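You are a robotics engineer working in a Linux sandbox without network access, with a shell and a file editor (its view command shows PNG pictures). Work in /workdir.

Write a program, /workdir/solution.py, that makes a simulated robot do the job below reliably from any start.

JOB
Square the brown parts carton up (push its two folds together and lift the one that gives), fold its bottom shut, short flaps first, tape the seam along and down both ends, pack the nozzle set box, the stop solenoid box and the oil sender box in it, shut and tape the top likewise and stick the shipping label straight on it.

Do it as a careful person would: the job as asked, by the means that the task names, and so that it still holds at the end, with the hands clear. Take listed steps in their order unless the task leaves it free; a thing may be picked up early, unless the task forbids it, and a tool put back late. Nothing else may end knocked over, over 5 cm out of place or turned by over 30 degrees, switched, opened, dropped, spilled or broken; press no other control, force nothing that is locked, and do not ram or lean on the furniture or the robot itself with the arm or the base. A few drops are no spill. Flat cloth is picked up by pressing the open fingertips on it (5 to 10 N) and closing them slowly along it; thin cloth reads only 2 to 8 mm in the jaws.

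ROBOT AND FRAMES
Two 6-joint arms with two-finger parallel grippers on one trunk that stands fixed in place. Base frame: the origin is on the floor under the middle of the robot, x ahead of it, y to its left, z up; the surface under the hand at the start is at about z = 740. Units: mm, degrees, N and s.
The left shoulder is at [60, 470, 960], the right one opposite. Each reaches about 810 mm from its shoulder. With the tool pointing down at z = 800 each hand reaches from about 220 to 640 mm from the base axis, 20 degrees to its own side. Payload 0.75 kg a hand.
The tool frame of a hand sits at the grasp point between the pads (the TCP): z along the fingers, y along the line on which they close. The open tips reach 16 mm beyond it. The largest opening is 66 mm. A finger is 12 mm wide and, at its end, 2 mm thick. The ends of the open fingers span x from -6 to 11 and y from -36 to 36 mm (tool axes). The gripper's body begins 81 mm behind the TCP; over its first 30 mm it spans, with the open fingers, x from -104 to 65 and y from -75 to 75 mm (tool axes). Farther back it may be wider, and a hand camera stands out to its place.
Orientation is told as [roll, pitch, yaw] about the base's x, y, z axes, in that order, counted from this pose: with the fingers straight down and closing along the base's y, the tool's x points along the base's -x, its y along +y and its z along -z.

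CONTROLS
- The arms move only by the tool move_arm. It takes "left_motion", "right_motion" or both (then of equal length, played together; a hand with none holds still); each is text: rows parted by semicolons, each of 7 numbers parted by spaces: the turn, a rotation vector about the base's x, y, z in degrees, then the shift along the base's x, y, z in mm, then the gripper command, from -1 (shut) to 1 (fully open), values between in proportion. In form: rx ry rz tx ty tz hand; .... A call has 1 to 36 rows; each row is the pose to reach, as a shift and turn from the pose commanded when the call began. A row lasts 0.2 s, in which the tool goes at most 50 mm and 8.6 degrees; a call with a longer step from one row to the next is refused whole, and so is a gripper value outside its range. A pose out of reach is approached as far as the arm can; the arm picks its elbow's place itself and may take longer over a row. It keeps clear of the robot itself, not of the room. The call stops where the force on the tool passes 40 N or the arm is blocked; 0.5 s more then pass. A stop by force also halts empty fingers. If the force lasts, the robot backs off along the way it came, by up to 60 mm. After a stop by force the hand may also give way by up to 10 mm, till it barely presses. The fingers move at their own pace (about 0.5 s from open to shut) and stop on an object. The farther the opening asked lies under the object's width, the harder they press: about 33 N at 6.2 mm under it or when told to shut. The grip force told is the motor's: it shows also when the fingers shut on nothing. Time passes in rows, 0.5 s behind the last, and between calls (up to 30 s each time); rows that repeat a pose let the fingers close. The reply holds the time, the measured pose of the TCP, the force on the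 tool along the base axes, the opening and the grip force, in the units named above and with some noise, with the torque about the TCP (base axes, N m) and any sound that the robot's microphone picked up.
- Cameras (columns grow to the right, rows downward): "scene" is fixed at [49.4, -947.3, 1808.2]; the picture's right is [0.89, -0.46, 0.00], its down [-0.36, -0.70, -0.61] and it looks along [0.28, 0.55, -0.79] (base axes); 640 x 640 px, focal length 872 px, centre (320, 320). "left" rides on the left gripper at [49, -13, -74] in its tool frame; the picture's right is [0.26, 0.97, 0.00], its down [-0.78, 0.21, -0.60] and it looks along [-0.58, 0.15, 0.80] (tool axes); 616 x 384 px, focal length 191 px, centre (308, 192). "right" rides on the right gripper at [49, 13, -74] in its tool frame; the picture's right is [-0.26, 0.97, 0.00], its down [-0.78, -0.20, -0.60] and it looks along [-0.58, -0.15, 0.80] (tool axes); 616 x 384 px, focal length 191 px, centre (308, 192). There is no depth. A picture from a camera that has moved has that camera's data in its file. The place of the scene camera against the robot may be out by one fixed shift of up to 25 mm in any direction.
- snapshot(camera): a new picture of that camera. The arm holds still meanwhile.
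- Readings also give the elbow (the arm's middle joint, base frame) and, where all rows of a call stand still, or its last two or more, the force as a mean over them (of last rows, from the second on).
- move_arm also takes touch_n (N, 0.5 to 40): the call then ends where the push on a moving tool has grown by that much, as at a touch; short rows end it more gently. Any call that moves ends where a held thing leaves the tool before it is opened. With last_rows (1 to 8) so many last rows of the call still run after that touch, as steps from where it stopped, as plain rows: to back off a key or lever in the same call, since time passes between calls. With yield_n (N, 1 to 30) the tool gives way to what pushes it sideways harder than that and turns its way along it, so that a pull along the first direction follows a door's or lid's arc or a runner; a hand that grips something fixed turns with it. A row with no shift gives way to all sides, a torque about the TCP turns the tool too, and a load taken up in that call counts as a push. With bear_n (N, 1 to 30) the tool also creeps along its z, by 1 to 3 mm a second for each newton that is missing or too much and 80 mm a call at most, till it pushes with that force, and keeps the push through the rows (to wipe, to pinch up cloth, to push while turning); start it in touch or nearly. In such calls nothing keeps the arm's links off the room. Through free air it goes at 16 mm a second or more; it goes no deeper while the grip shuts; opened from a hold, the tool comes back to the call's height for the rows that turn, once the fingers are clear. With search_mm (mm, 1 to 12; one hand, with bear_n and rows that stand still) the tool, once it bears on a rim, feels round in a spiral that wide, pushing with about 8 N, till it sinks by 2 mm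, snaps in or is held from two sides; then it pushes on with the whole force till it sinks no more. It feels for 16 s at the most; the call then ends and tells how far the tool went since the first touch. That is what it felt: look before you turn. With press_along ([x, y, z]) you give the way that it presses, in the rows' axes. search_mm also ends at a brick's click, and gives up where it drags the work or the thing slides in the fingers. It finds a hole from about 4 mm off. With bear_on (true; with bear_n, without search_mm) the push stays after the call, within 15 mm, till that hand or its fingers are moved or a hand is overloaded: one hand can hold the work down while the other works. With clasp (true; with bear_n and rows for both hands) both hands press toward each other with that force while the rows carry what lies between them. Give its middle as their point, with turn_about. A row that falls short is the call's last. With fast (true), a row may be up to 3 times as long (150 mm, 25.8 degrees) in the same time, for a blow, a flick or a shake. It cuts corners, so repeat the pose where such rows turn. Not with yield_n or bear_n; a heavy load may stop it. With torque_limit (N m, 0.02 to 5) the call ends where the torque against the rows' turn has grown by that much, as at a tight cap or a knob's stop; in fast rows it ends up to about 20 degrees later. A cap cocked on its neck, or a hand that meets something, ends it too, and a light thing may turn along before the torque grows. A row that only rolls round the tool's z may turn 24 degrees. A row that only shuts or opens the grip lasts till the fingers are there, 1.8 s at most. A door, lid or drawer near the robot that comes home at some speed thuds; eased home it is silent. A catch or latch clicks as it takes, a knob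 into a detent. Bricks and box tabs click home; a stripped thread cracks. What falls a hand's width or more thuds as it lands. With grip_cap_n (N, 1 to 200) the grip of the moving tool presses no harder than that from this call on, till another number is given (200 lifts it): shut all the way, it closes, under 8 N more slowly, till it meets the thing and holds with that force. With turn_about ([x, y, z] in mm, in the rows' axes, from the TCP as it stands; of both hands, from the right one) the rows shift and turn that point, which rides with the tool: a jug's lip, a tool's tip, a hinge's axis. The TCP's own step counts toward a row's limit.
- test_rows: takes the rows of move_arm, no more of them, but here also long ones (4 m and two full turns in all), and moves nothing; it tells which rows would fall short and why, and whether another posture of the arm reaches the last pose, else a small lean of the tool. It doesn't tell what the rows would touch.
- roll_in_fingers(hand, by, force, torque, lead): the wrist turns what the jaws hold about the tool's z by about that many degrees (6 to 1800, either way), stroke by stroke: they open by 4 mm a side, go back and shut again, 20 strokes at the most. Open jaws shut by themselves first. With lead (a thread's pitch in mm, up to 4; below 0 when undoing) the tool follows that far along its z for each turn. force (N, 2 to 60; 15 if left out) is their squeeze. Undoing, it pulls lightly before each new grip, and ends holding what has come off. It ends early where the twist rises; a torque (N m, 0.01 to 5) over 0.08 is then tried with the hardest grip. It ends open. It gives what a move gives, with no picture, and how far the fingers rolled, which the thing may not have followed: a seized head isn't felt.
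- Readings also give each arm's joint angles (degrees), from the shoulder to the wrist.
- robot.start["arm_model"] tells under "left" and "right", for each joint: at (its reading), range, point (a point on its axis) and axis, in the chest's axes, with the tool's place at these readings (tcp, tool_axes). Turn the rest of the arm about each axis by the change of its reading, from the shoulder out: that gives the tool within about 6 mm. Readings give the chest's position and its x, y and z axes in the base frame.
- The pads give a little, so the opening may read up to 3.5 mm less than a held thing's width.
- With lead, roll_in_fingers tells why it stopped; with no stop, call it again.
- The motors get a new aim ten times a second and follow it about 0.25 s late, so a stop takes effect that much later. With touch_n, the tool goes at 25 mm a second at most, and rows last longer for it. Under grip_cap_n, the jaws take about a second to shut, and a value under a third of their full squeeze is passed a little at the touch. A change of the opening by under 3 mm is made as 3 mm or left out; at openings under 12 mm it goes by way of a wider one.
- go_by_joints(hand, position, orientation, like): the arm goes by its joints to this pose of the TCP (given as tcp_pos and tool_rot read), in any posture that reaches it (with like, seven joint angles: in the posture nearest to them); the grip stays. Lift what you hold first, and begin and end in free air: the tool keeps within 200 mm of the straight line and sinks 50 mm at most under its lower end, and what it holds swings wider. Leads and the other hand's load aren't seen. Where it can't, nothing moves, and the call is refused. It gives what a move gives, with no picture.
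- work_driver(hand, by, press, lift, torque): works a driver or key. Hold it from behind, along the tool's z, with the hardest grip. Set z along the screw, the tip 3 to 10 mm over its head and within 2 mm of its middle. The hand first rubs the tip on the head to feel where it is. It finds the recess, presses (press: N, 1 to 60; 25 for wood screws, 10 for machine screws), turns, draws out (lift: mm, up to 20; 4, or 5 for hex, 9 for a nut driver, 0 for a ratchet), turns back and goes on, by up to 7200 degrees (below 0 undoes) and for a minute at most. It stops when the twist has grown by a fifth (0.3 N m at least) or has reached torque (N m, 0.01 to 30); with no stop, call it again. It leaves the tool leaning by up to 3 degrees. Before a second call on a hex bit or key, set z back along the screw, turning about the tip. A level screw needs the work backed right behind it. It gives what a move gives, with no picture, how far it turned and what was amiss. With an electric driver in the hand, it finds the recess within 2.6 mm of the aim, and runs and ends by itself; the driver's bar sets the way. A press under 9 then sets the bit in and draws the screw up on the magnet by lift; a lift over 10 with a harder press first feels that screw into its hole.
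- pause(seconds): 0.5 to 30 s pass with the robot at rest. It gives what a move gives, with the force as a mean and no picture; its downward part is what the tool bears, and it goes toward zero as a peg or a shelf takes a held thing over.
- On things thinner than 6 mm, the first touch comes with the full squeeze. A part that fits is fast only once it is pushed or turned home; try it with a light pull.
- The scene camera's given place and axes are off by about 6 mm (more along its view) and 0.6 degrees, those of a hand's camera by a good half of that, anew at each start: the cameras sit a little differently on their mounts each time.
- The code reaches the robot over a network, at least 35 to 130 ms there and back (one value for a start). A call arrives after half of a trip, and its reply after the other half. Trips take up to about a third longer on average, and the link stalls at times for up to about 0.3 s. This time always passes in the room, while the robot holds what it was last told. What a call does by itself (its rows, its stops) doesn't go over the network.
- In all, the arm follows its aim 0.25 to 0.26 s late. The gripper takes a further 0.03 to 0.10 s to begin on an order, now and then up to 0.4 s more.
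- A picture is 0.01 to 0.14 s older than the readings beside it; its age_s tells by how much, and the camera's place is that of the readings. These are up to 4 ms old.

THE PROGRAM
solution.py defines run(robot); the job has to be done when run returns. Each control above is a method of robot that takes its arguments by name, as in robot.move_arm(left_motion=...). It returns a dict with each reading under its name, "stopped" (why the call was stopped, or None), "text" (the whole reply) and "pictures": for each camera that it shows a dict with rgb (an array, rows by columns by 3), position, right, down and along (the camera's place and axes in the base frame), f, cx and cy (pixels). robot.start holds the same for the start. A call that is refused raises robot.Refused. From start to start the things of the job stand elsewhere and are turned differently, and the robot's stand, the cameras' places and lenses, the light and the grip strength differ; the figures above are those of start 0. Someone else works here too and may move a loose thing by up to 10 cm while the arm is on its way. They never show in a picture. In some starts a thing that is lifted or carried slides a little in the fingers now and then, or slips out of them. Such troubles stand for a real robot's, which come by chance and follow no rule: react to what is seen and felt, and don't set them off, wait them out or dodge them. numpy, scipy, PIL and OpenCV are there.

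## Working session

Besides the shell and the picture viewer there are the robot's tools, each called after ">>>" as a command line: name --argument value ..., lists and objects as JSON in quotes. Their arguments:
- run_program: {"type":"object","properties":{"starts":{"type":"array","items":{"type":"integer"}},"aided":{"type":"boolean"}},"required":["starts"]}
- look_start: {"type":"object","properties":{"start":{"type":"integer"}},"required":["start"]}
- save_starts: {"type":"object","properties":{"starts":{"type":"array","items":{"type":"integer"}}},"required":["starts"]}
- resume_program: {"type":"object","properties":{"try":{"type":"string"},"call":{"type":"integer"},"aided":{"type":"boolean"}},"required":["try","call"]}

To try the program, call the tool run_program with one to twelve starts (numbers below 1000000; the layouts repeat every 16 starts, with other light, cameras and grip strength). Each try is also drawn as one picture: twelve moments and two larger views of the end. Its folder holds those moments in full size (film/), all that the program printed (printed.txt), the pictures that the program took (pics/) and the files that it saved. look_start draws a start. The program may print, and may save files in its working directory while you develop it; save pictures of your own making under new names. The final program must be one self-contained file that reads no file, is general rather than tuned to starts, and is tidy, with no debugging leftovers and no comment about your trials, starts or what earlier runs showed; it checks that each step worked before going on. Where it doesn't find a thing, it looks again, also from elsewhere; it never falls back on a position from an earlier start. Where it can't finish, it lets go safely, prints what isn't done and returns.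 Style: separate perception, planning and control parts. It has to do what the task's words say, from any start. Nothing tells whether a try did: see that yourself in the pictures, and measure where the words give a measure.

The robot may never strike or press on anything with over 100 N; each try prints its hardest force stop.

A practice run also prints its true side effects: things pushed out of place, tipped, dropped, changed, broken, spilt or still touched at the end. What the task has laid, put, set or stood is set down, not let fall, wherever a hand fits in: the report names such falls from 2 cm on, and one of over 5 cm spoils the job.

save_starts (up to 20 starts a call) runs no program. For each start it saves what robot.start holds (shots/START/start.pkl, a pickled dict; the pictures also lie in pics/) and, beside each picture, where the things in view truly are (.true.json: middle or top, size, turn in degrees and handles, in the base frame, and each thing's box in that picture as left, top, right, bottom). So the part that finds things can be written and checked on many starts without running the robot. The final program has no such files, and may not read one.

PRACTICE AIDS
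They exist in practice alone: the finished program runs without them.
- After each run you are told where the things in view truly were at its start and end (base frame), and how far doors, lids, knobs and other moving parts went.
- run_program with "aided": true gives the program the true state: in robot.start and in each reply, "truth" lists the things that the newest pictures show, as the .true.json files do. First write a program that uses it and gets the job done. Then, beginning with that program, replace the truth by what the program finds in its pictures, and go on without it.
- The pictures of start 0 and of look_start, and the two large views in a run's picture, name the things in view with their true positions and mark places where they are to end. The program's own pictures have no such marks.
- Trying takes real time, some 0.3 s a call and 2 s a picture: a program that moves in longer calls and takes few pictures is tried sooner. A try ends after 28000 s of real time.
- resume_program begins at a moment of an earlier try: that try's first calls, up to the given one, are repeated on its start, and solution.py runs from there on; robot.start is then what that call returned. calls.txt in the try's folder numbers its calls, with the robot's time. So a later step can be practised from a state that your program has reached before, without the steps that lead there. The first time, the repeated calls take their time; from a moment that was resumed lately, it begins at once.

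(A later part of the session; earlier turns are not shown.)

```bash
cd /workdir; cat src/plan.py
```

```text
# ======================================================================================
# Planning: reach and room
# ======================================================================================

HAND_POINTS = filled(HAND_BODY)
FINGER_POINTS = filled(finger_wedges(0)[:1])


def facing(bearing, pitch=0.0):
    """The tool pointing down, pitched forward along a bearing."""
    return turn(Z, bearing) @ turn(Y, -pitch) @ TOOL_DOWN


def within_reach(hand, p, R, spare=25.0):
    short = spare - reach_left(hand, p, R)
    return p + max(short, 0) * unit(SHOULDER[hand] + WRIST_TO_TIP * R[:, 2] - p)


def lifted(pose, by):
    return (pose[0] + by * Z, *pose[1:])


def raised(hand, pose, level):
    """The pose brought up to a level, and in towards the shoulder if it would be out of reach there."""
    p, R = vec(*pose[0][:2], max(level, pose[0][2])), pose[1]
    wrist = p - WRIST_TO_TIP * R[:, 2] - SHOULDER[hand]
    spare = math.sqrt((UPPER_ARM + FOREARM - 15) ** 2 - wrist[2] ** 2) - norm(wrist[:2])
    return (p + min(spare, 0) * unit(wrist * (1, 1, 0)), *pose[1:])


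def strain(hand, pose):
    """Zero for a pose that the arm takes with ease; grows towards and beyond its limits."""
    q = inverse_kinematics(hand, *pose[:2])
    beyond = np.maximum(JOINT_RANGE[:, 0] + 12 - q, q - JOINT_RANGE[:, 1] + 12).clip(0).sum()
    return max(0.0, 25 - reach_left(hand, *pose[:2])) + 2 * beyond + max(0.0, 15 - q[4])


def hand_points(pose):
    finger = FINGER_POINTS + Y * pose[2] / 2
    return placed(np.vstack([HAND_POINTS, finger, finger * (1, -1, 1)]), *pose[:2])


class Obstacle(Frame):
    """An upright block that stands on the table, widened all round by a radius."""

    def __init__(self, pose, xs, ys, top, radius=0.0):
        super().__init__((*pose[:2], 0), pose[2])
        self.low, self.high, self.top, self.radius = vec(xs[0], ys[0]), vec(xs[1], ys[1]), top, radius

    def distance(self, points):
        local = self.local(points)
        aside = np.maximum(self.low - local[:, :2], local[:, :2] - self.high)
        aside = np.hypot(*aside.clip(0).T) + aside.max(axis=1).clip(None, 0) - self.radius
        above = local[:, 2] - self.top
        return float((np.hypot(aside.clip(0), above.clip(0)) + np.maximum(aside, above).clip(None, 0)).min())


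ROBOT_STAND = Obstacle((0, 0, 0), (-300, 180), (-900, 900), 820)
BACK_OF_BENCH = Obstacle((0, 0, 0), (690, 1500), (-900, 900), 1100)


def obstacles_of(name, pose):
    if name in BOXES:
        _, length, width, height = BOXES[name]
        return [Obstacle(pose, (-length / 2, length / 2), (-width / 2, width / 2), TABLE + height)]
    if name == GUN:
        return [Obstacle(pose, (-153, -15), (-32, -3), 786), Obstacle(pose, (37, 37), (7, 7), 797, 55),
                Obstacle(pose, (70, 142), (-52, -30), 797, 14)]
    if name == LABEL:
        return [Obstacle(pose, (-27, 93), (-59, 59), 820), Obstacle(pose, (-51, 0), (-32, 32), 820)]
    return [Obstacle(pose, (-99, 241), (-122, 122), TABLE + 12)]


def room_of(poses, *names):
    return [ROBOT_STAND, BACK_OF_BENCH] + [part for name in names for part in obstacles_of(name, poses[name])]


def crowding(points, room, margin=15.0):
    return sum(max(0.0, margin - obstacle.distance(points)) for obstacle in room)


def cheapest(options, *costs):
    """The option with the least sum of costs, and that sum. Later costs are reckoned only where they may matter."""
    best = None, np.inf
    for total, option in sorted(((costs[0](option), option) for option in options), key=lambda pair: pair[0]):
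        for cost in costs[1:]:
            total += cost(option) if total < best[1] else 0
        if total < best[1]:
            best = option, total
    return best


def product(*ranges):
    return list(itertools.product(*ranges))


def on_bench(pose, z=TABLE):
    return Frame((*pose[:2], z), pose[2])


# ======================================================================================
# Planning: looking
# ======================================================================================

def viewpoint(hand, target, bearing, pitch, distance):
    """A pose from which the hand's camera sees the target clear of the fingers."""
    R = facing(bearing, pitch)
    p = vec(*target) - R @ (vec(49, 0, -90) + distance * vec(-sin(13), 0, cos(13)))
    return within_reach(hand, p, R), R, FULL_OPENING


# For each hand: the target's x and y, the bearing, the pitch and the distance.
SURVEY = [((330, 200, 0, 0, 440), (330, -330, 0, 0, 440)),
          ((540, 150, 0, 18, 470), (520, -380, 0, 15, 450)),
          ((400, 100, 45, 10, 400), (420, -380, -50, 10, 400)),
          ((430, 20, -45, 15, 420), (420, -170, 45, 15, 420)),
          ((400, -30, -90, 20, 420), (400, -220, 90, 20, 400)),
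          ((420, -100, -75, 42, 520), (420, -120, 70, 40, 500))]


REST = {"left": (vec(300, 330, 1010), TOOL_DOWN, FULL_OPENING), "right": (vec(300, -400, 1010), TOOL_DOWN, FULL_OPENING)}


def survey_poses(variant=0):
    return [{hand: viewpoint(hand, (x + 25 * variant, y, TABLE), bearing, pitch, distance + 30 * variant)
             for hand, (x, y, bearing, pitch, distance) in zip(HANDS, pair)} for pair in SURVEY]


def side_views(target, variant=0):
    """Both hands look at a target from their own sides."""
    bearing, pitch, distance = ((65, 30, 400), (40, 30, 400), (85, 42, 430))[variant % 3]
    return {hand: viewpoint(hand, target - MIRROR[hand] * 30 * Y, MIRROR[hand] * bearing, pitch, distance)
            for hand in HANDS}


# ======================================================================================
# Planning: squaring the carton
# ======================================================================================

FOLD_LEVEL = 7.8


def flat_presser(carton):
    """The open right hand, upright over the fold on which the flat carton turns most easily."""
    return carton.at(103, 0, 10), facing(carton.yaw + 90), FULL_OPENING


def fold_stop(carton, u, z, tilt=20.0):
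    """The shut left fingertips beside the fold that stays down, given by their front and their lowest edge."""
    R = tool_axes(carton.x * sin(tilt) - Z * cos(tilt), carton.y)
    return carton.at(u - 2.3 * cos(tilt), 0, z + 8.4 * sin(tilt)), R, 0


def astride_fold(carton, tilt):
    return tool_axes(-carton.x * sin(tilt) - Z * cos(tilt), Z * sin(tilt) - carton.x * cos(tilt))


def fold_lifter(carton, angle, squeeze, z, tilt=25.0):
    """The open right hand with its lower fingertip on the fold that gives, once that has risen to an angle."""
    R = astride_fold(carton, tilt)
    tip = carton.at(100 + 140 * cos(angle) - squeeze, 0, z + 140 * sin(angle) + 2 * sin(tilt))
    return tip + R[:, 1] * FULL_OPENING / 2, R, FULL_OPENING


def top_presser(carton, angle, press):
    """From there the hand leans over, so that its other fingertip bears on the upper wall instead."""
    R = astride_fold(carton, -9)
    return carton.at(36 + 140 * cos(angle), 0, 7.5 + 140 * sin(angle) - press) - R[:, 1] * FULL_OPENING / 2, R, FULL_OPENING


def tube_grip(carton, depth, rise=0.0, pitch=0.0, opening=FULL_OPENING):
    """The right hand level along the lying carton, astride its upper wall, `depth` past the flap's edge."""
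    return carton.at(15, depth - 122, 145 + rise), turn(carton.x, -pitch) @ tool_axes(carton.y, -Z), opening


def wall_grip(pose, lift, opening=0.0):
    """That same grip once the carton stands on the edges of its top flaps."""
    return on_bench(pose, UPTURNED_TOP).at(-15, -HALF_WIDTH, FLAP - HALF_CARD - 82 + lift), facing(pose[2]), opening


def upturning_way(tube, goal):
    return [tube_grip(tube, 82, 55, 0, 0), tube_grip(tube, 96, 125, 35, 0), tube_grip(tube, 125, 120, 75, 0),
            raised("right", wall_grip(goal, 55), 0), wall_grip(goal, 15)]


def squaring_poses(carton):
    return [("left", fold_stop(carton, -113, 0)), ("left", fold_stop(carton, -95, 0)),
            ("right", fold_lifter(carton, 0, -12, 0)), ("right", fold_lifter(carton, 45, -25, 0)),
            ("right", top_presser(carton, 135, 5)), ("right", flat_presser(carton)),
            ("right", tube_grip(carton, 82)), ("right", tube_grip(carton, -12, 3, 24))]


FLAT_POINTS = filled(FLAT_SOLIDS)
LEANING_POINTS = np.array([(-104 - k, v, k) for k in range(0, 101, 12) for v in range(-122, 123, 15)], float)


def flat_way(start, end, count):
    """Poses of the flat carton as it is slid and turned about its middle."""
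    a, b = (on_bench(pose).at(71, 0) for pose in (start, end))
    middles = [Frame(a + (b - a) * share, start[2] + wrap(end[2] - start[2]) * share)
               for share in np.linspace(0, 1, count + 1)[1:]]
    return [vec(*middle.at(-71, 0)[:2], middle.yaw) for middle in middles]


def squaring_space(start, end):
    return np.vstack([*(on_bench(pose).place(FLAT_POINTS) for pose in flat_way(start, end, 4)),
                      on_bench(end).place(LEANING_POINTS),
                      *(hand_points(pose) for _, pose in squaring_poses(on_bench(end)))])


def squaring_place(poses):
    """Where the flat carton is best squared: the boxes can be moved aside, the gun and the feeder stay."""
    start, fixed = tuple(poses[CARTON]), room_of(poses, GUN, LABEL)
    boxes = room_of(poses, *BOXES)[2:]
    places = [start] + product(range(355, 440, 15), range(-220, 26, 12), range(-114, -49, 8))
    return vec(*cheapest(places, lambda v: 0.1 * abs(v[0] - 400) + 0.3 * abs(v[2] + 90) + 0.02 * abs(v[1] - start[1]),
                         lambda v: 6 * (v != start) + sum(strain(*pose) for pose in squaring_poses(on_bench(v))),
                         lambda v: crowding(squaring_space(start, v), fixed, 20),
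                         lambda v: 5 * sum(box.distance(squaring_space(start, v)) < 12 for box in boxes))[0])


# ======================================================================================
# Planning: moving the boxes
# ======================================================================================

Hold = collections.namedtuple("Hold", "hand flip pitch roll offset")
ROLLS = (0, -9, 9, -18, 18)


def box_grip(name, pose, hold, back=0.0, lift=0.0, opening=FULL_OPENING):
    """The hand astride a box, or `back` from there along the fingers."""
    width, height = BOXES[name][2:]
    R = turn(Z, pose[2] + hold.flip) @ turn(X, hold.roll) @ facing(0, hold.pitch)
    along = hold.offset * cos(hold.flip)
    return on_bench(pose).at(along, 0, height - 0.4 * width + lift) - back * R[:, 2], R, opening


def box_points(name, pose, lift=0.0):
    return filled([box_model(name)(pose)[0][1]]) + lift * Z


def grip_cost(name, pose, hold, room):
    grip = box_grip(name, pose, hold)
    cost = strain(hold.hand, grip) + strain(hold.hand, box_grip(name, pose, hold, 70)) / 2
    if cost > 60:
        return 2 * cost
    points = hand_points(grip)
    return cost + 2 * crowding(points, room, 8) + 2 * max(0.0, TABLE + 4 - points[:, 2].min())


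def holds_for(name, pose, room, count):
    """The best few ways to take a box, each with its cost."""
    length = BOXES[name][1]
    holds = [Hold(*values) for values in product(HANDS, (0, 180), range(-45, 46, 15), ROLLS, (0, -length / 5, length / 5))]
    holds = [hold for hold in holds if reach_left(hold.hand, *box_grip(name, pose, hold)[:2]) > 0]
    rated = [(0.15 * abs(hold.pitch) + 0.7 * abs(hold.roll) + 0.2 * abs(hold.offset)
              + grip_cost(name, pose, hold, room), hold) for hold in holds]
    return [pair for hand in HANDS for flip in (0, 180)
            for pair in sorted(pair for pair in rated if pair[1][:2] == (hand, flip))[:count]]


def plan_carry(name, poses, room, spots, *spot_costs):
    """A hold and a spot for a box: what costs least of taking it, setting it down and having it there."""
    start, holds = poses[name], holds_for(name, poses[name], room, 2)
    spot_cost = functools.lru_cache(None)(lambda spot: sum(cost(spot) for cost in spot_costs)
                                          + 2 * crowding(box_points(name, spot), room, 22))
    (_, hold), spot = cheapest(product(holds, spots),
                               lambda o: o[0][0] + 0.02 * norm(start[:2] - o[1][:2]) + 0.02 * abs(wrap(start[2] - o[1][2])),
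                               lambda o: spot_cost(o[1]),
                               lambda o: grip_cost(name, o[1], o[0][1]._replace(roll=0), room))[0]
    return hold, vec(*spot)


def carrying_way(name, start, end, hold, room):
    """Hand poses from the lift to above the spot, as low as the room allows."""
    first, last = box_grip(name, start, hold._replace(roll=0)), box_grip(name, end, hold._replace(roll=0))
    twist = np.diff([MIRROR[hold.hand] * (q[0] - q[5]) for q in
                     (inverse_kinematics(hold.hand, *pose[:2]) for pose in (first, last))])[0]
    change = vec(*(end - start)[:2], twist + wrap(end[2] - start[2] - twist))
    places = [start + change * share for share in np.linspace(0, 1, 9)]
    for lift in (22, 65, 100, 205):
        way = [box_grip(name, place, hold._replace(roll=0), lift=lift, opening=0) for place in places]
        points = [box_points(name, place, lift) for place in places] + [hand_points(pose) for pose in way]
        if all(obstacle.distance(np.vstack(points)) > 8 for obstacle in room[2:]):
            break
    return [raised(hold.hand, pose, 0) for pose in way]


def parking_spots():
    return product(range(280, 581, 30), range(-120, 301, 30), range(-180, 180, 45))


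def parking_cost(name, space):
    def cost(spot):
        box, top = obstacles_of(name, spot)[0], vec(*spot[:2], TABLE + 20)
        return 4 * max(0.0, 15 - box.distance(space)) + 0.3 * max(0.0, 25 - reach_left("left", top, TOOL_DOWN))
    return cost


# ======================================================================================
# Planning: flaps. `mouth` is the frame on top of the walls, its x along the seam and away from the robot.
# ======================================================================================

def end_folder(mouth, hand, inside, height, opening):
    """A hand across its end of the carton, with the inner finger that far inside the wall."""
    side = MIRROR[hand]
    p = mouth.at(side * (HALF_LENGTH - inside + opening / 2), side * 22, height)
    return p, facing(mouth.yaw + side * 90, 12), opening


def side_folder(mouth, hand, inside, height, tilt=22.0, opening=50.0):
    """A hand on its own side of the carton, with both fingertips along the long flap."""
    side = MIRROR[hand]
    return mouth.at(0, side * (inside - HALF_WIDTH), height), facing(mouth.yaw - side * 90, -tilt), opening


def seam_holder(mouth, along, height):
    """The left hand from the near end, a fingertip on each long flap."""
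    return mouth.at(along, 0, height), facing(mouth.yaw, 40), 60


def edge_holder(mouth, aside, height, tilt=55.0):
    """The left hand from its side, pressing on the flap beside the tape."""
    return mouth.at(30, aside, height), facing(mouth.yaw - 90, tilt), 40


# ======================================================================================
# Planning: the tape gun
# ======================================================================================

def gun_grip(pose, back=0.0):
    R = facing(pose[2], 34)
    return on_bench(pose, GUN_LEVEL).place(GUN_GRIP) + (TIP - back) * R[:, 2], R, 50


class HeldGun:
    """Poses of the right hand that put the gun's roller somewhere."""

    def __init__(self, slip):
        origin, self.axes = gun_in_hand(slip)
        self.roller = origin + self.axes @ GUN_ROLLER

    def hand_pose(self, roller, axes):
        R = axes @ self.axes.T
        return roller - R @ self.roller, R, 0

    def lying(self, pose, lift):
        return self.hand_pose(on_bench(pose, GUN_LEVEL + lift).place(GUN_ROLLER), turn(Z, pose[2]))

    def rolling(self, mouth, along, height, lean, swing=0.0):
        """The roller over the seam, the handle leaning away from the robot by `lean`."""
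        return self.hand_pose(mouth.at(along, 0, height),
                              turn(Z, mouth.yaw + swing) @ np.column_stack([-Z, X, -Y]) @ turn(Z, -lean))

    def through_straight_wrist(self, mouth, along, height):
        """Poses that lean the gun towards the robot through the one pose at which the wrist can turn over."""
        def bend(v):
            q = inverse_kinematics("right", *self.rolling(mouth, along, height, *v)[:2])
            return q[4] * cos(q[3]), q[4] * sin(q[3])

        lean, swing = least_squares(bend, (-45, 0)).x
        return [self.rolling(mouth, along, height, lean + more, swing) for more in (15, 4, -4, -12)]


def gun_showings(mouth):
    """Poses in which the left camera sees the gun's face against the table, and then its edge along the seam."""
    gun, place = HeldGun(np.zeros(6)), vec(470, -290, 35)
    return [dict(right=gun.lying(place, 95), left=viewpoint("left", (490, -260, 860), -70, 40, 420)),
            dict(right=gun.rolling(mouth, 95, 75, 0), left=viewpoint("left", mouth.at(105, 0, 130), mouth.yaw - 8, 50, 270))]


# ======================================================================================
# Planning: turning the carton over, and packing it
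# ======================================================================================

def clasper(bench, hand, along, height, gap, turned):
    """A shut hand, nearly level, on its own side wall. Both roll together to turn the carton end over end."""
    side = -MIRROR[hand]
    R = tool_axes(-side * bench.y * cos(5) - Z * sin(5), side * bench.x)
    R = turn(R[:, 2], -side * (turned + 12)) @ R
    return bench.at(along, side * gap, height) - 3 * R[:, 0], R, 0


def end_grip(bench, depth, rise=0.0, pitch=0.0, opening=0.0):
    """The right hand astride the upper end wall of the tipped carton, `depth` past the flap's edge."""
    p = bench.at(depth - 118, 0, 2 * HALF_LENGTH + HALF_CARD + rise)
    return p, turn(bench.y, pitch) @ tool_axes(bench.x, -Z), opening


def upright_grip(pose, lift, opening=0.0):
    """That same grip once the carton stands on its bottom."""
    return on_bench(pose, UPRIGHT_TOP).at(HALF_LENGTH, 0, -19 + lift), facing(pose[2] + 90), opening


# The boxes lie side by side across the carton. For each: how far along it, and how far the hand leans to get there.
PLACES = {"nozzle set box": (-55, 19), "stop solenoid box": (0, 0), "oil sender box": (53, -18)}
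PACKING_PITCH = -10


def packing_hold(name, pose, room):
    """The best way for the left hand to take a box such that it fits into the carton with it, and its cost."""
    holds = [Hold("left", *values, BOXES[name][1] / 6) for values in product((0, 180), PACKING_PITCH + vec(0, 7, -7), ROLLS)]
    return cheapest(holds, lambda hold: 0.7 * abs(hold.pitch - PACKING_PITCH) + 0.7 * abs(hold.roll),
                    lambda hold: grip_cost(name, pose, hold, room))


def in_carton(name, mouth, hold, lift, opening=0.0):
    along, lean = PLACES[name]
    pose = (*mouth.at(along, 0)[:2], mouth.yaw + 90)
    lift += 4 * HALF_CARD + BOXES[name][2] / 2 * abs(sin(lean))
    return box_grip(name, pose, Hold("left", 0, PACKING_PITCH, lean, hold.offset), lift=lift, opening=opening)


def standing_obstacle(pose):
    return Obstacle(pose, (-106, 106), (-140, 140), UPTURNED_TOP)


# ======================================================================================
# Planning: where the standing carton is worked on
# ======================================================================================

STANDING_POINTS = filled([block((-106, 106), (-76, 76), (0, 50, 100))])
GUN_POINTS = filled([block((100, 160), (-32, 32), (35, 100)), block((160, 265), (-32, 32), (90, 150))])


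def taping_place(poses):
    room = room_of(poses, GUN, LABEL)
    return vec(*cheapest(product(range(352, 363, 5), range(-100, -59, 8), (-20,)), lambda v: abs(v[0] - 362) + 0.2 * abs(v[1] + 68),
                         lambda v: crowding(on_bench(v).place(np.vstack([STANDING_POINTS, GUN_POINTS])), room, 28))[0])


def packing_place(poses):
    def reach(place):
        mouth = on_bench(place, UPRIGHT_TOP)
        packing = [in_carton(name, mouth, Hold("left", 0, 0, 0, BOXES[name][1] / 6), lift) for name in BOXES for lift in (0, 150)]
        return sum(strain("left", pose) for pose in packing) + strain("right", end_folder(mouth, "right", -16, 88, 6))

    room = room_of(poses, GUN, LABEL)
    return vec(*cheapest(product(range(322, 351, 7), range(-60, 11, 10), (-20, -10)), lambda v: 0.2 * abs(v[0] - 350) + 0.1 * v[1],
                         reach, lambda v: 3 * crowding(on_bench(v).place(STANDING_POINTS), room, 25))[0])


def work_space(taping, packing):
    """Points over the part of the table that the carton and the hands around it take up."""
    return np.vstack([on_bench(taping).place(filled([block((-135, 165), (-200, 110), (0, 40))])),
                      on_bench(packing).place(filled([block((-125, 125), (-100, 165), (0, 40))]))])
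```

```bash
cd /workdir; cat src/see.py
```

```text
# ======================================================================================
# Perception: pictures
# ======================================================================================

# Ranges of hue (degrees) and saturation in white-balanced log-chroma, and of brightness against the table.
COLOURS = {"card": ((-74, -46), (0.2, 1.3), (0.16, 9)), "tape": ((-71, -54), (0.55, 2), (0.16, 9)),
           "orange": ((-51, -15), (0.36, 3), (0.16, 9)), "yellow": ((-108, -73), (0.3, 4), (0.16, 9)),
           "green": ((-170, -125), (0.3, 3), (0.16, 9)), "blue": ((118, 155), (0.25, 0.9), (0.2, 9)),
           "white": ((-181, 181), (-1, 0.2), (0.9, 9)), "dark": ((-181, 181), (-1, 0.5), (0, 0.58))}
LABELLED = ("orange", "yellow", "green")
CELL = 4.0


def chroma(rgb):
    return np.log((rgb[..., [0, 2]] + 4) / (rgb[..., [1]] + 4))


def pixel(values):
    return np.round(values * 16).astype(np.int32)


def outline(points):
    """Indices of the convex hull's corners, in the order that puts the outside to the edge's right."""
    return cv2.convexHull(points.astype(np.float32), clockwise=False, returnPoints=False)[:, 0]


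def level_grid(xs, ys, z):
    return np.stack(np.meshgrid(np.arange(*xs, CELL), np.arange(*ys, CELL), [z]), -1)[:, :, 0]


def blobs(mask, least=12):
    """The outer contours of a mask's patches, small gaps bridged, largest first."""
    closed = cv2.morphologyEx(mask.astype(np.uint8), cv2.MORPH_CLOSE, np.ones((5, 5), np.uint8))
    contours = cv2.findContours(closed, cv2.RETR_EXTERNAL, cv2.CHAIN_APPROX_NONE)[0]
    return sorted((c for c in contours if cv2.contourArea(c) >= least), key=cv2.contourArea, reverse=True)


class Picture:
    """A picture with its camera. `doubt` bounds the error of the camera's pose: a turn about `pivot`, a shift."""

    def __init__(self, data, position, axes, pivot, doubt):
        self.rgb = cv2.GaussianBlur(np.asarray(data["rgb"], np.float32), (0, 0), 0.6)
        self.size = self.rgb.shape[:2]
        self.f, self.centre = data["f"], vec(data["cx"], data["cy"]) - 0.5
        self.position, self.axes, self.pivot, self.doubt = position, axes, pivot, np.repeat(doubt, 3)
        self.hidden = np.zeros(self.size, np.uint8)
        self.masks = {}

    def placed(self, error):
        """The camera's position and axes after a turn (degrees) about the pivot and a shift."""
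        R = from_rotvec(error[:3])
        return self.pivot + R @ (self.position - self.pivot) + error[3:], self.axes @ R.T

    def correct(self, error):
        self.position, self.axes = self.placed(error)

    def relative_to(self, p, R):
        """From now on, points are given in the frame of a hand at this pose."""
        self.position, self.pivot, self.axes = (self.position - p) @ R, (self.pivot - p) @ R, self.axes @ R
        return self

    def project(self, points, error=None):
        """Pixel coordinates; points behind the camera give NaN."""
        position, axes = (self.position, self.axes) if error is None else self.placed(error)
        q = (points - position) @ axes.T
        return self.centre + self.f * q[..., :2] / np.where(q[..., 2:] > 5, q[..., 2:], np.nan)

    def sample(self, layer, pixels, outside=0):
        flat = np.nan_to_num(pixels, nan=-99).clip(-99, 9999).astype(np.float32).reshape(-1, pixels.shape[-2], 2)
        values = cv2.remap(layer, flat, None, cv2.INTER_LINEAR, borderValue=(outside,) * 3)
        return values.reshape(pixels.shape[:-1] + layer.shape[2:])

    def shows(self, points):
        return self.sample(self.hidden, self.project(points), 1) == 0

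    def silhouette(self, solids):
        mask = np.zeros(self.size, np.uint8)
        for solid in solids:
            corners = self.project(solid)
            corners = corners[~np.isnan(corners[:, 0])].clip(-4000, 4000)
            if len(corners) > 2:
                cv2.fillConvexPoly(mask, pixel(corners[outline(corners)]), 1, shift=4)
        return mask

    def table_colour(self):
        """The chroma and brightness of the grey table."""
        grid = level_grid((255, 650), (-600, 300), TABLE)
        colours = self.sample(self.rgb, self.project(grid))[self.shows(grid)]
        colours = colours[colours[:, 1] > 60]
        tints, grey = chroma(colours), np.zeros(2)
        for radius in (0.25, 0.15, 0.08, 0.05):
            near = np.linalg.norm(tints - grey, axis=1) < radius
            if near.sum() < 30:
                return None
            grey = np.median(tints[near], axis=0)
        return grey, float(np.median(colours[near, 1]))

    def balance(self, grey, brightness):
        tint = (chroma(self.rgb) - grey).astype(np.float32)
        self.saturation = np.hypot(tint[..., 0], tint[..., 1])
        self.hue = np.degrees(np.arctan2(tint[..., 1], tint[..., 0]))
        self.value = self.rgb.max(axis=2) / brightness

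    def mask(self, colour):
        if colour not in self.masks:
            found = 1 - self.hidden
            for layer, (low, high) in zip((self.hue, self.saturation, self.value), COLOURS[colour]):
                found &= (layer > low) & (layer < high)
            if colour in LABELLED:
                for blob in blobs(found):
                    cv2.fillConvexPoly(found, cv2.convexHull(blob), 1)
            strength = np.clip((self.value - 0.9) / 0.45, 0, 1) if colour == "white" else 1
            self.masks[colour] = (found * strength).astype(np.float32)
        return self.masks[colour]


# ======================================================================================
# Perception: fitting a model's outline to pictures
# ======================================================================================

def outline_samples(picture, parts, error, spacing=5.0):
    """Points on the outline of each colour: vertex pairs, blend, pixel, outward normal and colour."""
    starts = np.cumsum([0] + [len(solid) for _, solid in parts])
    pixels = picture.project(np.vstack([solid for _, solid in parts]), error)
    hulls = {i: starts[i] + outline(pixels[starts[i]:starts[i + 1]]) for i in range(len(parts))
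             if not np.isnan(pixels[starts[i]:starts[i + 1]]).any()}
    rows = []
    for i, hull in hulls.items():
        for a, b in zip(hull, np.roll(hull, -1)):
            n = min(150, int(norm(pixels[b] - pixels[a]) / spacing + 0.5)) if parts[i][0] else 0
            rows += [(a, b, (k + 0.5) / n, i) for k in range(n)]
    rows = np.array(rows).reshape(-1, 4)
    a, b, blend, owner = rows[:, 0].astype(int), rows[:, 1].astype(int), rows[:, 2:3], rows[:, 3].astype(int)
    along = pixels[b] - pixels[a]
    normals = along[:, ::-1] * (1, -1) / np.linalg.norm(along, axis=1, keepdims=True)
    points = pixels[a] + blend * along
    keep = np.ones(len(rows), bool)
    colours = np.array([parts[i][0] for i in owner])
    for i, hull in hulls.items():
        edges = pixels[np.roll(hull, -1)] - pixels[hull]
        offsets = (points + 1.5 * normals)[:, None] - pixels[hull]
        inside = (offsets[..., 0] * edges[:, 1] - offsets[..., 1] * edges[:, 0] < 0).all(axis=1)
        keep &= ~(inside & (owner != i) & ((colours == parts[i][0]) | (parts[i][0] is None)))
    return a[keep], b[keep], blend[keep], points[keep], normals[keep], colours[keep]


def edge_offsets(picture, colour, points, normals, reach):
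    """How far along each normal the colour ends (NaN if it doesn't), and whether that could be seen."""
    steps = np.arange(-reach - 3, reach + 4)
    lines = points[:, None] + normals[:, None] * steps[:, None]
    profile = picture.sample(picture.mask(colour), lines)
    blind = picture.sample(picture.hidden, lines, 1) > 0
    index = np.arange(3, len(steps) - 3)
    inner = (profile[:, index - 3] + profile[:, index - 2] + profile[:, index - 1]) / 3
    outer = (profile[:, index + 3] + profile[:, index + 2] + profile[:, index + 1]) / 3
    drop = np.where(blind[:, index + 3] | blind[:, index - 3], 0, inner - outer)
    best = np.argmax(drop - 0.25 * np.abs(steps[index]) / reach, axis=1)
    rows = np.arange(len(points))
    window = picture.sample(picture.rgb, lines)[rows[:, None], best[:, None] + np.arange(7)]
    contrast = window[:, 0] - window[:, -1]
    share = ((window - window[:, -1:]) * contrast[:, None]).sum(axis=2) / ((contrast ** 2).sum(axis=1)[:, None] + 1)
    offsets = steps[index][best] - 3.5 + share.clip(0, 1).sum(axis=1)
    return np.where(drop[rows, best] > 0.55, offsets, np.nan), ~blind[:, reach:reach + 7].any(axis=1)


class Fit:
    """The parameters at which a model's outline best matches some pictures.

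    `model(parameters)` gives a list of (colour, convex solid); a colour of None only hides. The
    cameras' poses are corrected along with the parameters, within their doubt and the covariance `shared`.
    """

    def __init__(self, model, guess, spread, pictures, reaches=(14, 10, 6, 4, 3, 3), shared=0.0):
        self.model, self.pictures, n = model, pictures, len(guess)
        self.prior = np.concatenate([guess, np.zeros(6 * len(pictures))])
        covariance = np.diag(np.concatenate([spread, *(picture.doubt for picture in pictures)]) ** 2.0)
        covariance[n:, n:] += shared
        self.stiffness = np.linalg.inv(covariance)
        self.state = self.prior.copy()
        for reach in reaches:
            self.step(n, reach)
        self.values, self.errors = self.state[:n], self.state[n:].reshape(-1, 6)
        self.sigma = np.sqrt(np.diag(self.covariance))[:n]

    def step(self, n, reach):
        def vertices(values):
            return np.vstack([solid for _, solid in self.model(values)])

        values = self.state[:n]
        parts, here = self.model(values), vertices(values)
        nudged = [vertices(values + 0.1 * change) for change in np.eye(n)]
        jacobians, offsets, self.seen, self.matched = [np.zeros((0, len(self.state)))], [[]], [], []
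        for k, picture in enumerate(self.pictures):
            own = slice(n + 6 * k, n + 6 * k + 6)
            error = self.state[own]
            a, b, blend, points, normals, colours = outline_samples(picture, parts, error)
            found, seen = np.full(len(a), np.nan), np.zeros(len(a), bool)
            for colour in set(colours):
                these = colours == colour
                found[these], seen[these] = edge_offsets(picture, colour, points[these], normals[these], reach)
            self.seen.append(int(seen.sum()))
            self.matched.append(int((seen & (np.abs(found) < 2.5)).sum()))
            J = np.zeros((len(a), len(self.state)))
            moved = [picture.project(other, error) for other in nudged]
            moved += [picture.project(here, error + 0.1 * change) for change in np.eye(6)]
            for column, pixels in zip([*range(n), *range(own.start, own.stop)], moved):
                J[:, column] = ((pixels[a] + blend * (pixels[b] - pixels[a]) - points) * normals).sum(axis=1) / 0.1
            usable = ~np.isnan(found + J.sum(axis=1))
            jacobians.append(J[usable])
            offsets.append(found[usable])
        J, offsets = np.vstack(jacobians), np.concatenate(offsets)
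        change = np.zeros(len(self.state))
        for scale in (reach, reach / 2, reach / 4, reach / 4):
            weights = 0.25 / (1 + ((offsets - J @ change) / scale) ** 2)
            self.covariance = np.linalg.inv(J.T @ (J * weights[:, None]) + self.stiffness)
            change = self.covariance @ (J.T @ (weights * offsets) + self.stiffness @ (self.prior - self.state))
        self.state = self.state + change

    @property
    def agreement(self):
        """The share of the visible outline that the pictures bear out."""
        return sum(self.matched) / (sum(self.seen) + 5)


# ======================================================================================
# Perception: finding things
# ======================================================================================

WORKTOP = (140, 720), (-760, 480)


def plan_view(pictures, colour, z, area):
    """For each cell of a level grid, the share of the pictures in which it has this colour."""
    grid = level_grid(*area, z)
    votes, views = np.zeros(grid.shape[:2], np.float32), np.zeros(grid.shape[:2], np.float32)
    for picture in pictures:
        votes += picture.sample(picture.mask(colour), picture.project(grid))
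        views += picture.shows(grid)
    return votes / np.maximum(views, 1)


def scan(pictures, patches, yaws, area=WORKTOP):
    """The pose (x, y, yaw) at which patches (colour, z, weight, x range, y range) fit best, and its score."""
    views = {key: plan_view(pictures, *key, area) for key in {patch[:2] for patch in patches}}
    half = int(max(np.abs(patch[3:]).max() for patch in patches) * 1.42 / CELL) + 1
    best = -np.inf, None
    for yaw in yaws:
        score = 0
        for colour, z, weight, xs, ys in patches:
            corners = placed(block(xs, ys, (0,)), 0, turn(Z, yaw))[[0, 1, 3, 2], :2] / CELL + half
            kernel = cv2.fillConvexPoly(np.zeros((2 * half + 1,) * 2, np.float32), pixel(corners), 1, shift=4)
            score = score + weight * cv2.filter2D(views[colour, z], -1, kernel / kernel.sum(),
                                                  borderType=cv2.BORDER_CONSTANT)
        row, column = np.unravel_index(np.argmax(score), score.shape)
        if score[row, column] > best[0]:
            best = float(score[row, column]), vec(area[0][0] + column * CELL, area[1][0] + row * CELL, yaw)
    return best[::-1]


def rectangle(colour, z, xs, ys, margin):
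    """Patches that score 1 for a rectangle of a colour with none of it around."""
    wider = (xs[0] - margin, xs[1] + margin), (ys[0] - margin, ys[1] + margin)
    ratio = np.ptp(wider[0]) * np.ptp(wider[1]) / (np.ptp(xs) * np.ptp(ys))
    return [(colour, z, 1 + 0.5 / (ratio - 1), xs, ys), (colour, z, -0.5 * ratio / (ratio - 1), *wider)]


def around(point, reach):
    return (point[0] - reach, point[0] + reach), (point[1] - reach, point[1] + reach)


def search(model, guesses, steps, pictures, colour="card"):
    """The parameters near some guess at which a model's silhouette covers most of a colour and least else."""
    gains = [(2 * picture.mask(colour) - 1) * (1 - picture.hidden) for picture in pictures]

    def score(values):
        solids = [solid for _, solid in model(values)]
        return sum(cv2.mean(gain, mask)[0] * cv2.countNonZero(mask) for gain, mask in
                   zip(gains, (picture.silhouette(solids) for picture in pictures)))

    best = max(((score(guess), guess) for guess in guesses), key=lambda pair: pair[0])
    for scale in (1, 1, 1, 0.5, 0.5, 0.25):
        for change in np.diag(steps)[np.nonzero(steps)] * scale:
            best = max(best, *((score(best[1] + sign * change), best[1] + sign * change) for sign in (1, -1)),
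                       key=lambda pair: pair[0])
    return best[1]


def best_fit(model, guesses, spread, pictures):
    return max((Fit(model, guess, spread, pictures) for guess in guesses), key=lambda fit: sum(fit.matched))


def sure(fit, agreement=0.6, sigma=(4, 4, 5)):
    """The fitted parameters, or None unless the pictures bear them out and pin them down."""
    return fit.values if fit.agreement > agreement and (fit.sigma[:3] < sigma).all() else None


def spot_flat_carton(pictures, area=WORKTOP):
    return scan(pictures, rectangle("card", TABLE + 9, (-99, 241), (-120, 120), 30), range(-180, 0, 6), area)[0]


def find_flat_carton(pictures, area=WORKTOP):
    """Of the two ways in which the outline fits, the one whose slots lie on dark lines."""
    def slot_brightness(pose):
        lines = [Frame((*pose[:2], TABLE + 9), pose[2]).at(u, side * v)
                 for u in range(34, 49) for side in (1, -1) for v in range(60, 112, 4)]
        lines = np.reshape(lines, (15, -1, 3))
        values = [np.where(picture.shows(lines), picture.sample(picture.value, picture.project(lines)), np.nan)
                  for picture in pictures]
        ratios = np.concatenate([value.min(axis=0) / value.max(axis=0) for value in values])
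        return np.mean([1, *ratios[~np.isnan(ratios)]])

    def reversed_pose(pose):
        return vec(*Frame((*pose[:2], 0), pose[2]).at(142, 0)[:2], wrap(pose[2] + 180))

    pose = Fit(flat_carton, spot_flat_carton(pictures, area), (30, 30, 10), pictures).values
    return sure(Fit(flat_carton, min(pose, reversed_pose(pose), key=slot_brightness), (10, 10, 5), pictures))


def find_box(name, pictures, area=WORKTOP):
    colour, length, width, height = BOXES[name]
    patches = rectangle(colour, TABLE + height / 2, (-length / 2, length / 2), (-width / 2, width / 2), 25)
    pose, score = scan(pictures, patches, range(0, 180, 15), area)
    if score < 0.3:
        return None
    return sure(best_fit(box_model(name), [pose + (0, 0, d) for d in (0, 45, 90, -45)], (30, 30, 45), pictures))


def find_gun(pictures, area=WORKTOP):
    patches = [("blue", GUN_LEVEL, 0.4, (-148, -28), (-28, -7)), ("blue", GUN_LEVEL + 26, 0.3, (14, 60), (-16, 30)),
               ("card", GUN_LEVEL + 12, 0.4, (-15, 89), (-45, 59))]
    pose, score = scan(pictures, patches, range(0, 360, 8), area)
    return sure(Fit(gun_model, pose, (30, 30, 15), pictures)) if score > 0.45 else None


def find_label(pictures, area=WORKTOP):
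    """The label on its feeder, which faces the robot's side of the table."""
    patches = [("white", LABEL_LEVEL, 1.0, (-50, 50), (-31, 31))]
    patches += [("white", LABEL_LEVEL, -0.33, xs, ys)
                for xs, ys in (((-15, 88), (35, 56)), ((-15, 88), (-56, -35)), ((55, 88), (-35, 35)))]
    pose, score = scan(pictures, patches, range(-80, 81, 10), area)
    return sure(Fit(label_model(LABEL_LEVEL), pose, (15, 15, 10), pictures), 0.45) if score > 0.35 else None


def find_tube(pictures, guesses):
    """The opened carton that lies on the table: its pose and the angle to which it is open."""
    start = search(lying_carton, guesses, (30, 30, 12, 14), pictures)
    return sure(Fit(lying_carton, start, (15, 15, 8, 10), pictures))


def find_standing_carton(pictures, top, guess):
    """Its place, its heading and the angles of the four upper flaps."""
    model = standing_carton(top)
    start = search(model, [guess], (25, 25, 12, 15, 15, 15, 15), pictures)
    return sure(Fit(model, start, (15, 15, 8, 12, 12, 12, 12), pictures))


def find_tipped_carton(pictures, guess):
    return sure(Fit(tipped_carton, search(tipped_carton, [guess], (25, 25, 12), pictures), (15, 15, 8), pictures))


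def find_held_gun(pictures):
    """How far the gun is off its usual seat. The pictures are relative to the hand."""
    fit = Fit(held_gun_model, np.zeros(6), (5, 5, 5, 2, 5, 3), pictures, (16, 12, 8, 5, 4, 3, 3))
    log("gunfit", fit.values, fit.sigma, fit.matched, fit.seen)
    return sure(fit, 0.45, 9)


FINDERS = {CARTON: find_flat_carton, GUN: find_gun, LABEL: find_label,
           **{name: functools.partial(find_box, name) for name in BOXES}}
MODELS = {CARTON: flat_carton, GUN: gun_model, LABEL: label_model(LABEL_LEVEL),
          **{name: box_model(name) for name in BOXES}}


# ======================================================================================
# Perception: the cameras and their calibration
# ======================================================================================

JOINT_DOUBT = vec(1.0, 0.6, 0.6, 2.5, 1.5, 3.5)
MOUNT_DOUBT, SCENE_DOUBT = np.repeat((0.35, 1.0), 3), np.repeat((0.7, 15.0), 3)


class Shot:
    """A raw picture, with each arm's joint readings and opening at that time."""

    def __init__(self, camera, data, arms):
        self.camera, self.data, self.arms = camera, data, arms
        self.position = vec(*data["position"])
        self.axes = np.array([data["right"], data["down"], data["along"]], float)


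def moved(mount, error):
    return mount[0] + error[3:], mount[1] @ from_rotvec(error[:3]).T


class Eyes:
    """Turns shots into pictures whose cameras stand where they truly stood."""

    def __init__(self, shots):
        """`shots` must show the table in each camera, and the open fingers in the hands' own."""
        self.offsets = {hand: np.zeros(6) for hand in HANDS}
        self.scene_error = np.zeros(6)
        self.told_mounts, self.mounts, self.light = {}, {}, {}
        for camera in ("scene", *HANDS):
            own = [shot for shot in shots if shot.camera == camera]
            if camera in HANDS:
                self.told_mounts[camera] = self.mounts[camera] = self.mount_as_told(own)
            colours = [colour for colour in (self.unbalanced(shot).table_colour() for shot in own) if colour]
            self.light[camera] = [np.median(part, axis=0) for part in zip(*colours or [(np.zeros(2), 140)])]
            if camera in HANDS:
                self.mounts[camera] = self.mount_by_fingers(own)

    @staticmethod
    def mount_as_told(shots):
        poses = [forward_kinematics(shot.camera, shot.arms[shot.camera][0]) for shot in shots]
        u, _, v = np.linalg.svd(sum(shot.axes @ R for shot, (_, R) in zip(shots, poses)))
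        return np.median([(shot.position - p) @ R for shot, (p, R) in zip(shots, poses)], axis=0), u @ v

    def mount_by_fingers(self, shots):
        """The fingers stand still in their own camera while the background changes."""
        camera, mount = shots[0].camera, self.told_mounts[shots[0].camera]
        rgb = np.percentile([shot.data["rgb"] for shot in shots], 70, axis=0)
        picture = Picture({**shots[0].data, "rgb": rgb}, *mount, mount[0], (0.35, 5.0))
        tips = picture.project(block((3,), (-33, 33), (0,))).mean(axis=0).astype(int)
        picture.hidden[:] = 1
        picture.hidden[tips[1] - 50:tips[1] + 95, tips[0] - 135:tips[0] + 135] = 0
        picture.balance(*self.light[camera])
        wedges = [("dark", wedge) for wedge in finger_wedges(FULL_OPENING)]
        fit = Fit(lambda _: wedges, [], [], [picture], (16, 14, 10, 6, 4, 3, 3))
        return moved(mount, fit.errors[0]) if fit.agreement > 0.6 else mount

    def joints(self, shot, hand):
        q = shot.arms[hand][0]
        if hand == shot.camera:
            position, axes = self.told_mounts[hand]
            R = shot.axes.T @ axes
            q = nearest_joints(hand, shot.position - R @ position, R, q)
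        return q + self.offsets[hand]

    def unbalanced(self, shot):
        poses = {hand: (*forward_kinematics(hand, self.joints(shot, hand)), shot.arms[hand][1]) for hand in HANDS}
        solids = [solid for hand in HANDS if hand != shot.camera for solid in arm_solids(hand, *poses[hand])]
        if shot.camera in HANDS:
            (p, R, opening), (position, axes) = poses[shot.camera], self.mounts[shot.camera]
            picture = Picture(shot.data, p + R @ position, axes @ R.T, p, (0.3, 1.5))
            solids += [placed(solid, p, R) for solid in finger_solids(opening)]
        else:
            position, axes = moved((shot.position, shot.axes), self.scene_error)
            picture = Picture(shot.data, position, axes, position, (0.05, 1.0))
        picture.hidden = picture.silhouette(solids)
        return picture

    def picture(self, shot):
        picture = self.unbalanced(shot)
        picture.balance(*self.light[shot.camera])
        return picture

    def sensitivity(self, shot):
        """How the camera's error follows from those of the left arm, the right arm and the scene camera."""
        gain = np.zeros((6, 30))
        if shot.camera in HANDS:
            first, q = 12 * HANDS.index(shot.camera), self.joints(shot, shot.camera)
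            p, R = forward_kinematics(shot.camera, q)
            for i, change in enumerate(np.eye(6)):
                there, turned = forward_kinematics(shot.camera, q + 0.1 * change)
                gain[:, first + i] = np.concatenate([rotvec(turned @ R.T), there - p]) / 0.1
            gain[:, first + 6:first + 12] = np.kron(np.eye(2), R)
        else:
            gain[:, 24:] = np.eye(6)
        return gain

    def calibrate(self, shots, things):
        """Corrects the joints' zero points and the cameras so that all shots agree on (model, pose) pairs."""
        def model(values):
            return [part for (one, _), pose in zip(things, values.reshape(-1, 3)) for part in one(pose)]

        pictures = [self.picture(shot) for shot in shots]
        gain = np.vstack([self.sensitivity(shot) for shot in shots])
        doubt = np.diag(np.concatenate([JOINT_DOUBT, MOUNT_DOUBT] * 2 + [SCENE_DOUBT]) ** 2)
        guess = np.concatenate([pose for _, pose in things])
        fit = Fit(model, guess, np.full(len(guess), 30.0), pictures, (28, 22, 16, 12, 8, 5, 4, 3, 3),
                  gain @ doubt @ gain.T)
        change = doubt @ gain.T @ fit.stiffness[len(guess):, len(guess):] @ fit.errors.ravel()
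        for hand, own in zip(HANDS, change[:24].reshape(2, 12)):
            self.offsets[hand] = self.offsets[hand] + own[:6]
            position, axes = self.mounts[hand]
            self.mounts[hand] = moved((from_rotvec(own[6:9]) @ position, axes), own[6:])
        self.scene_error = self.scene_error + change[24:]
        return fit
```

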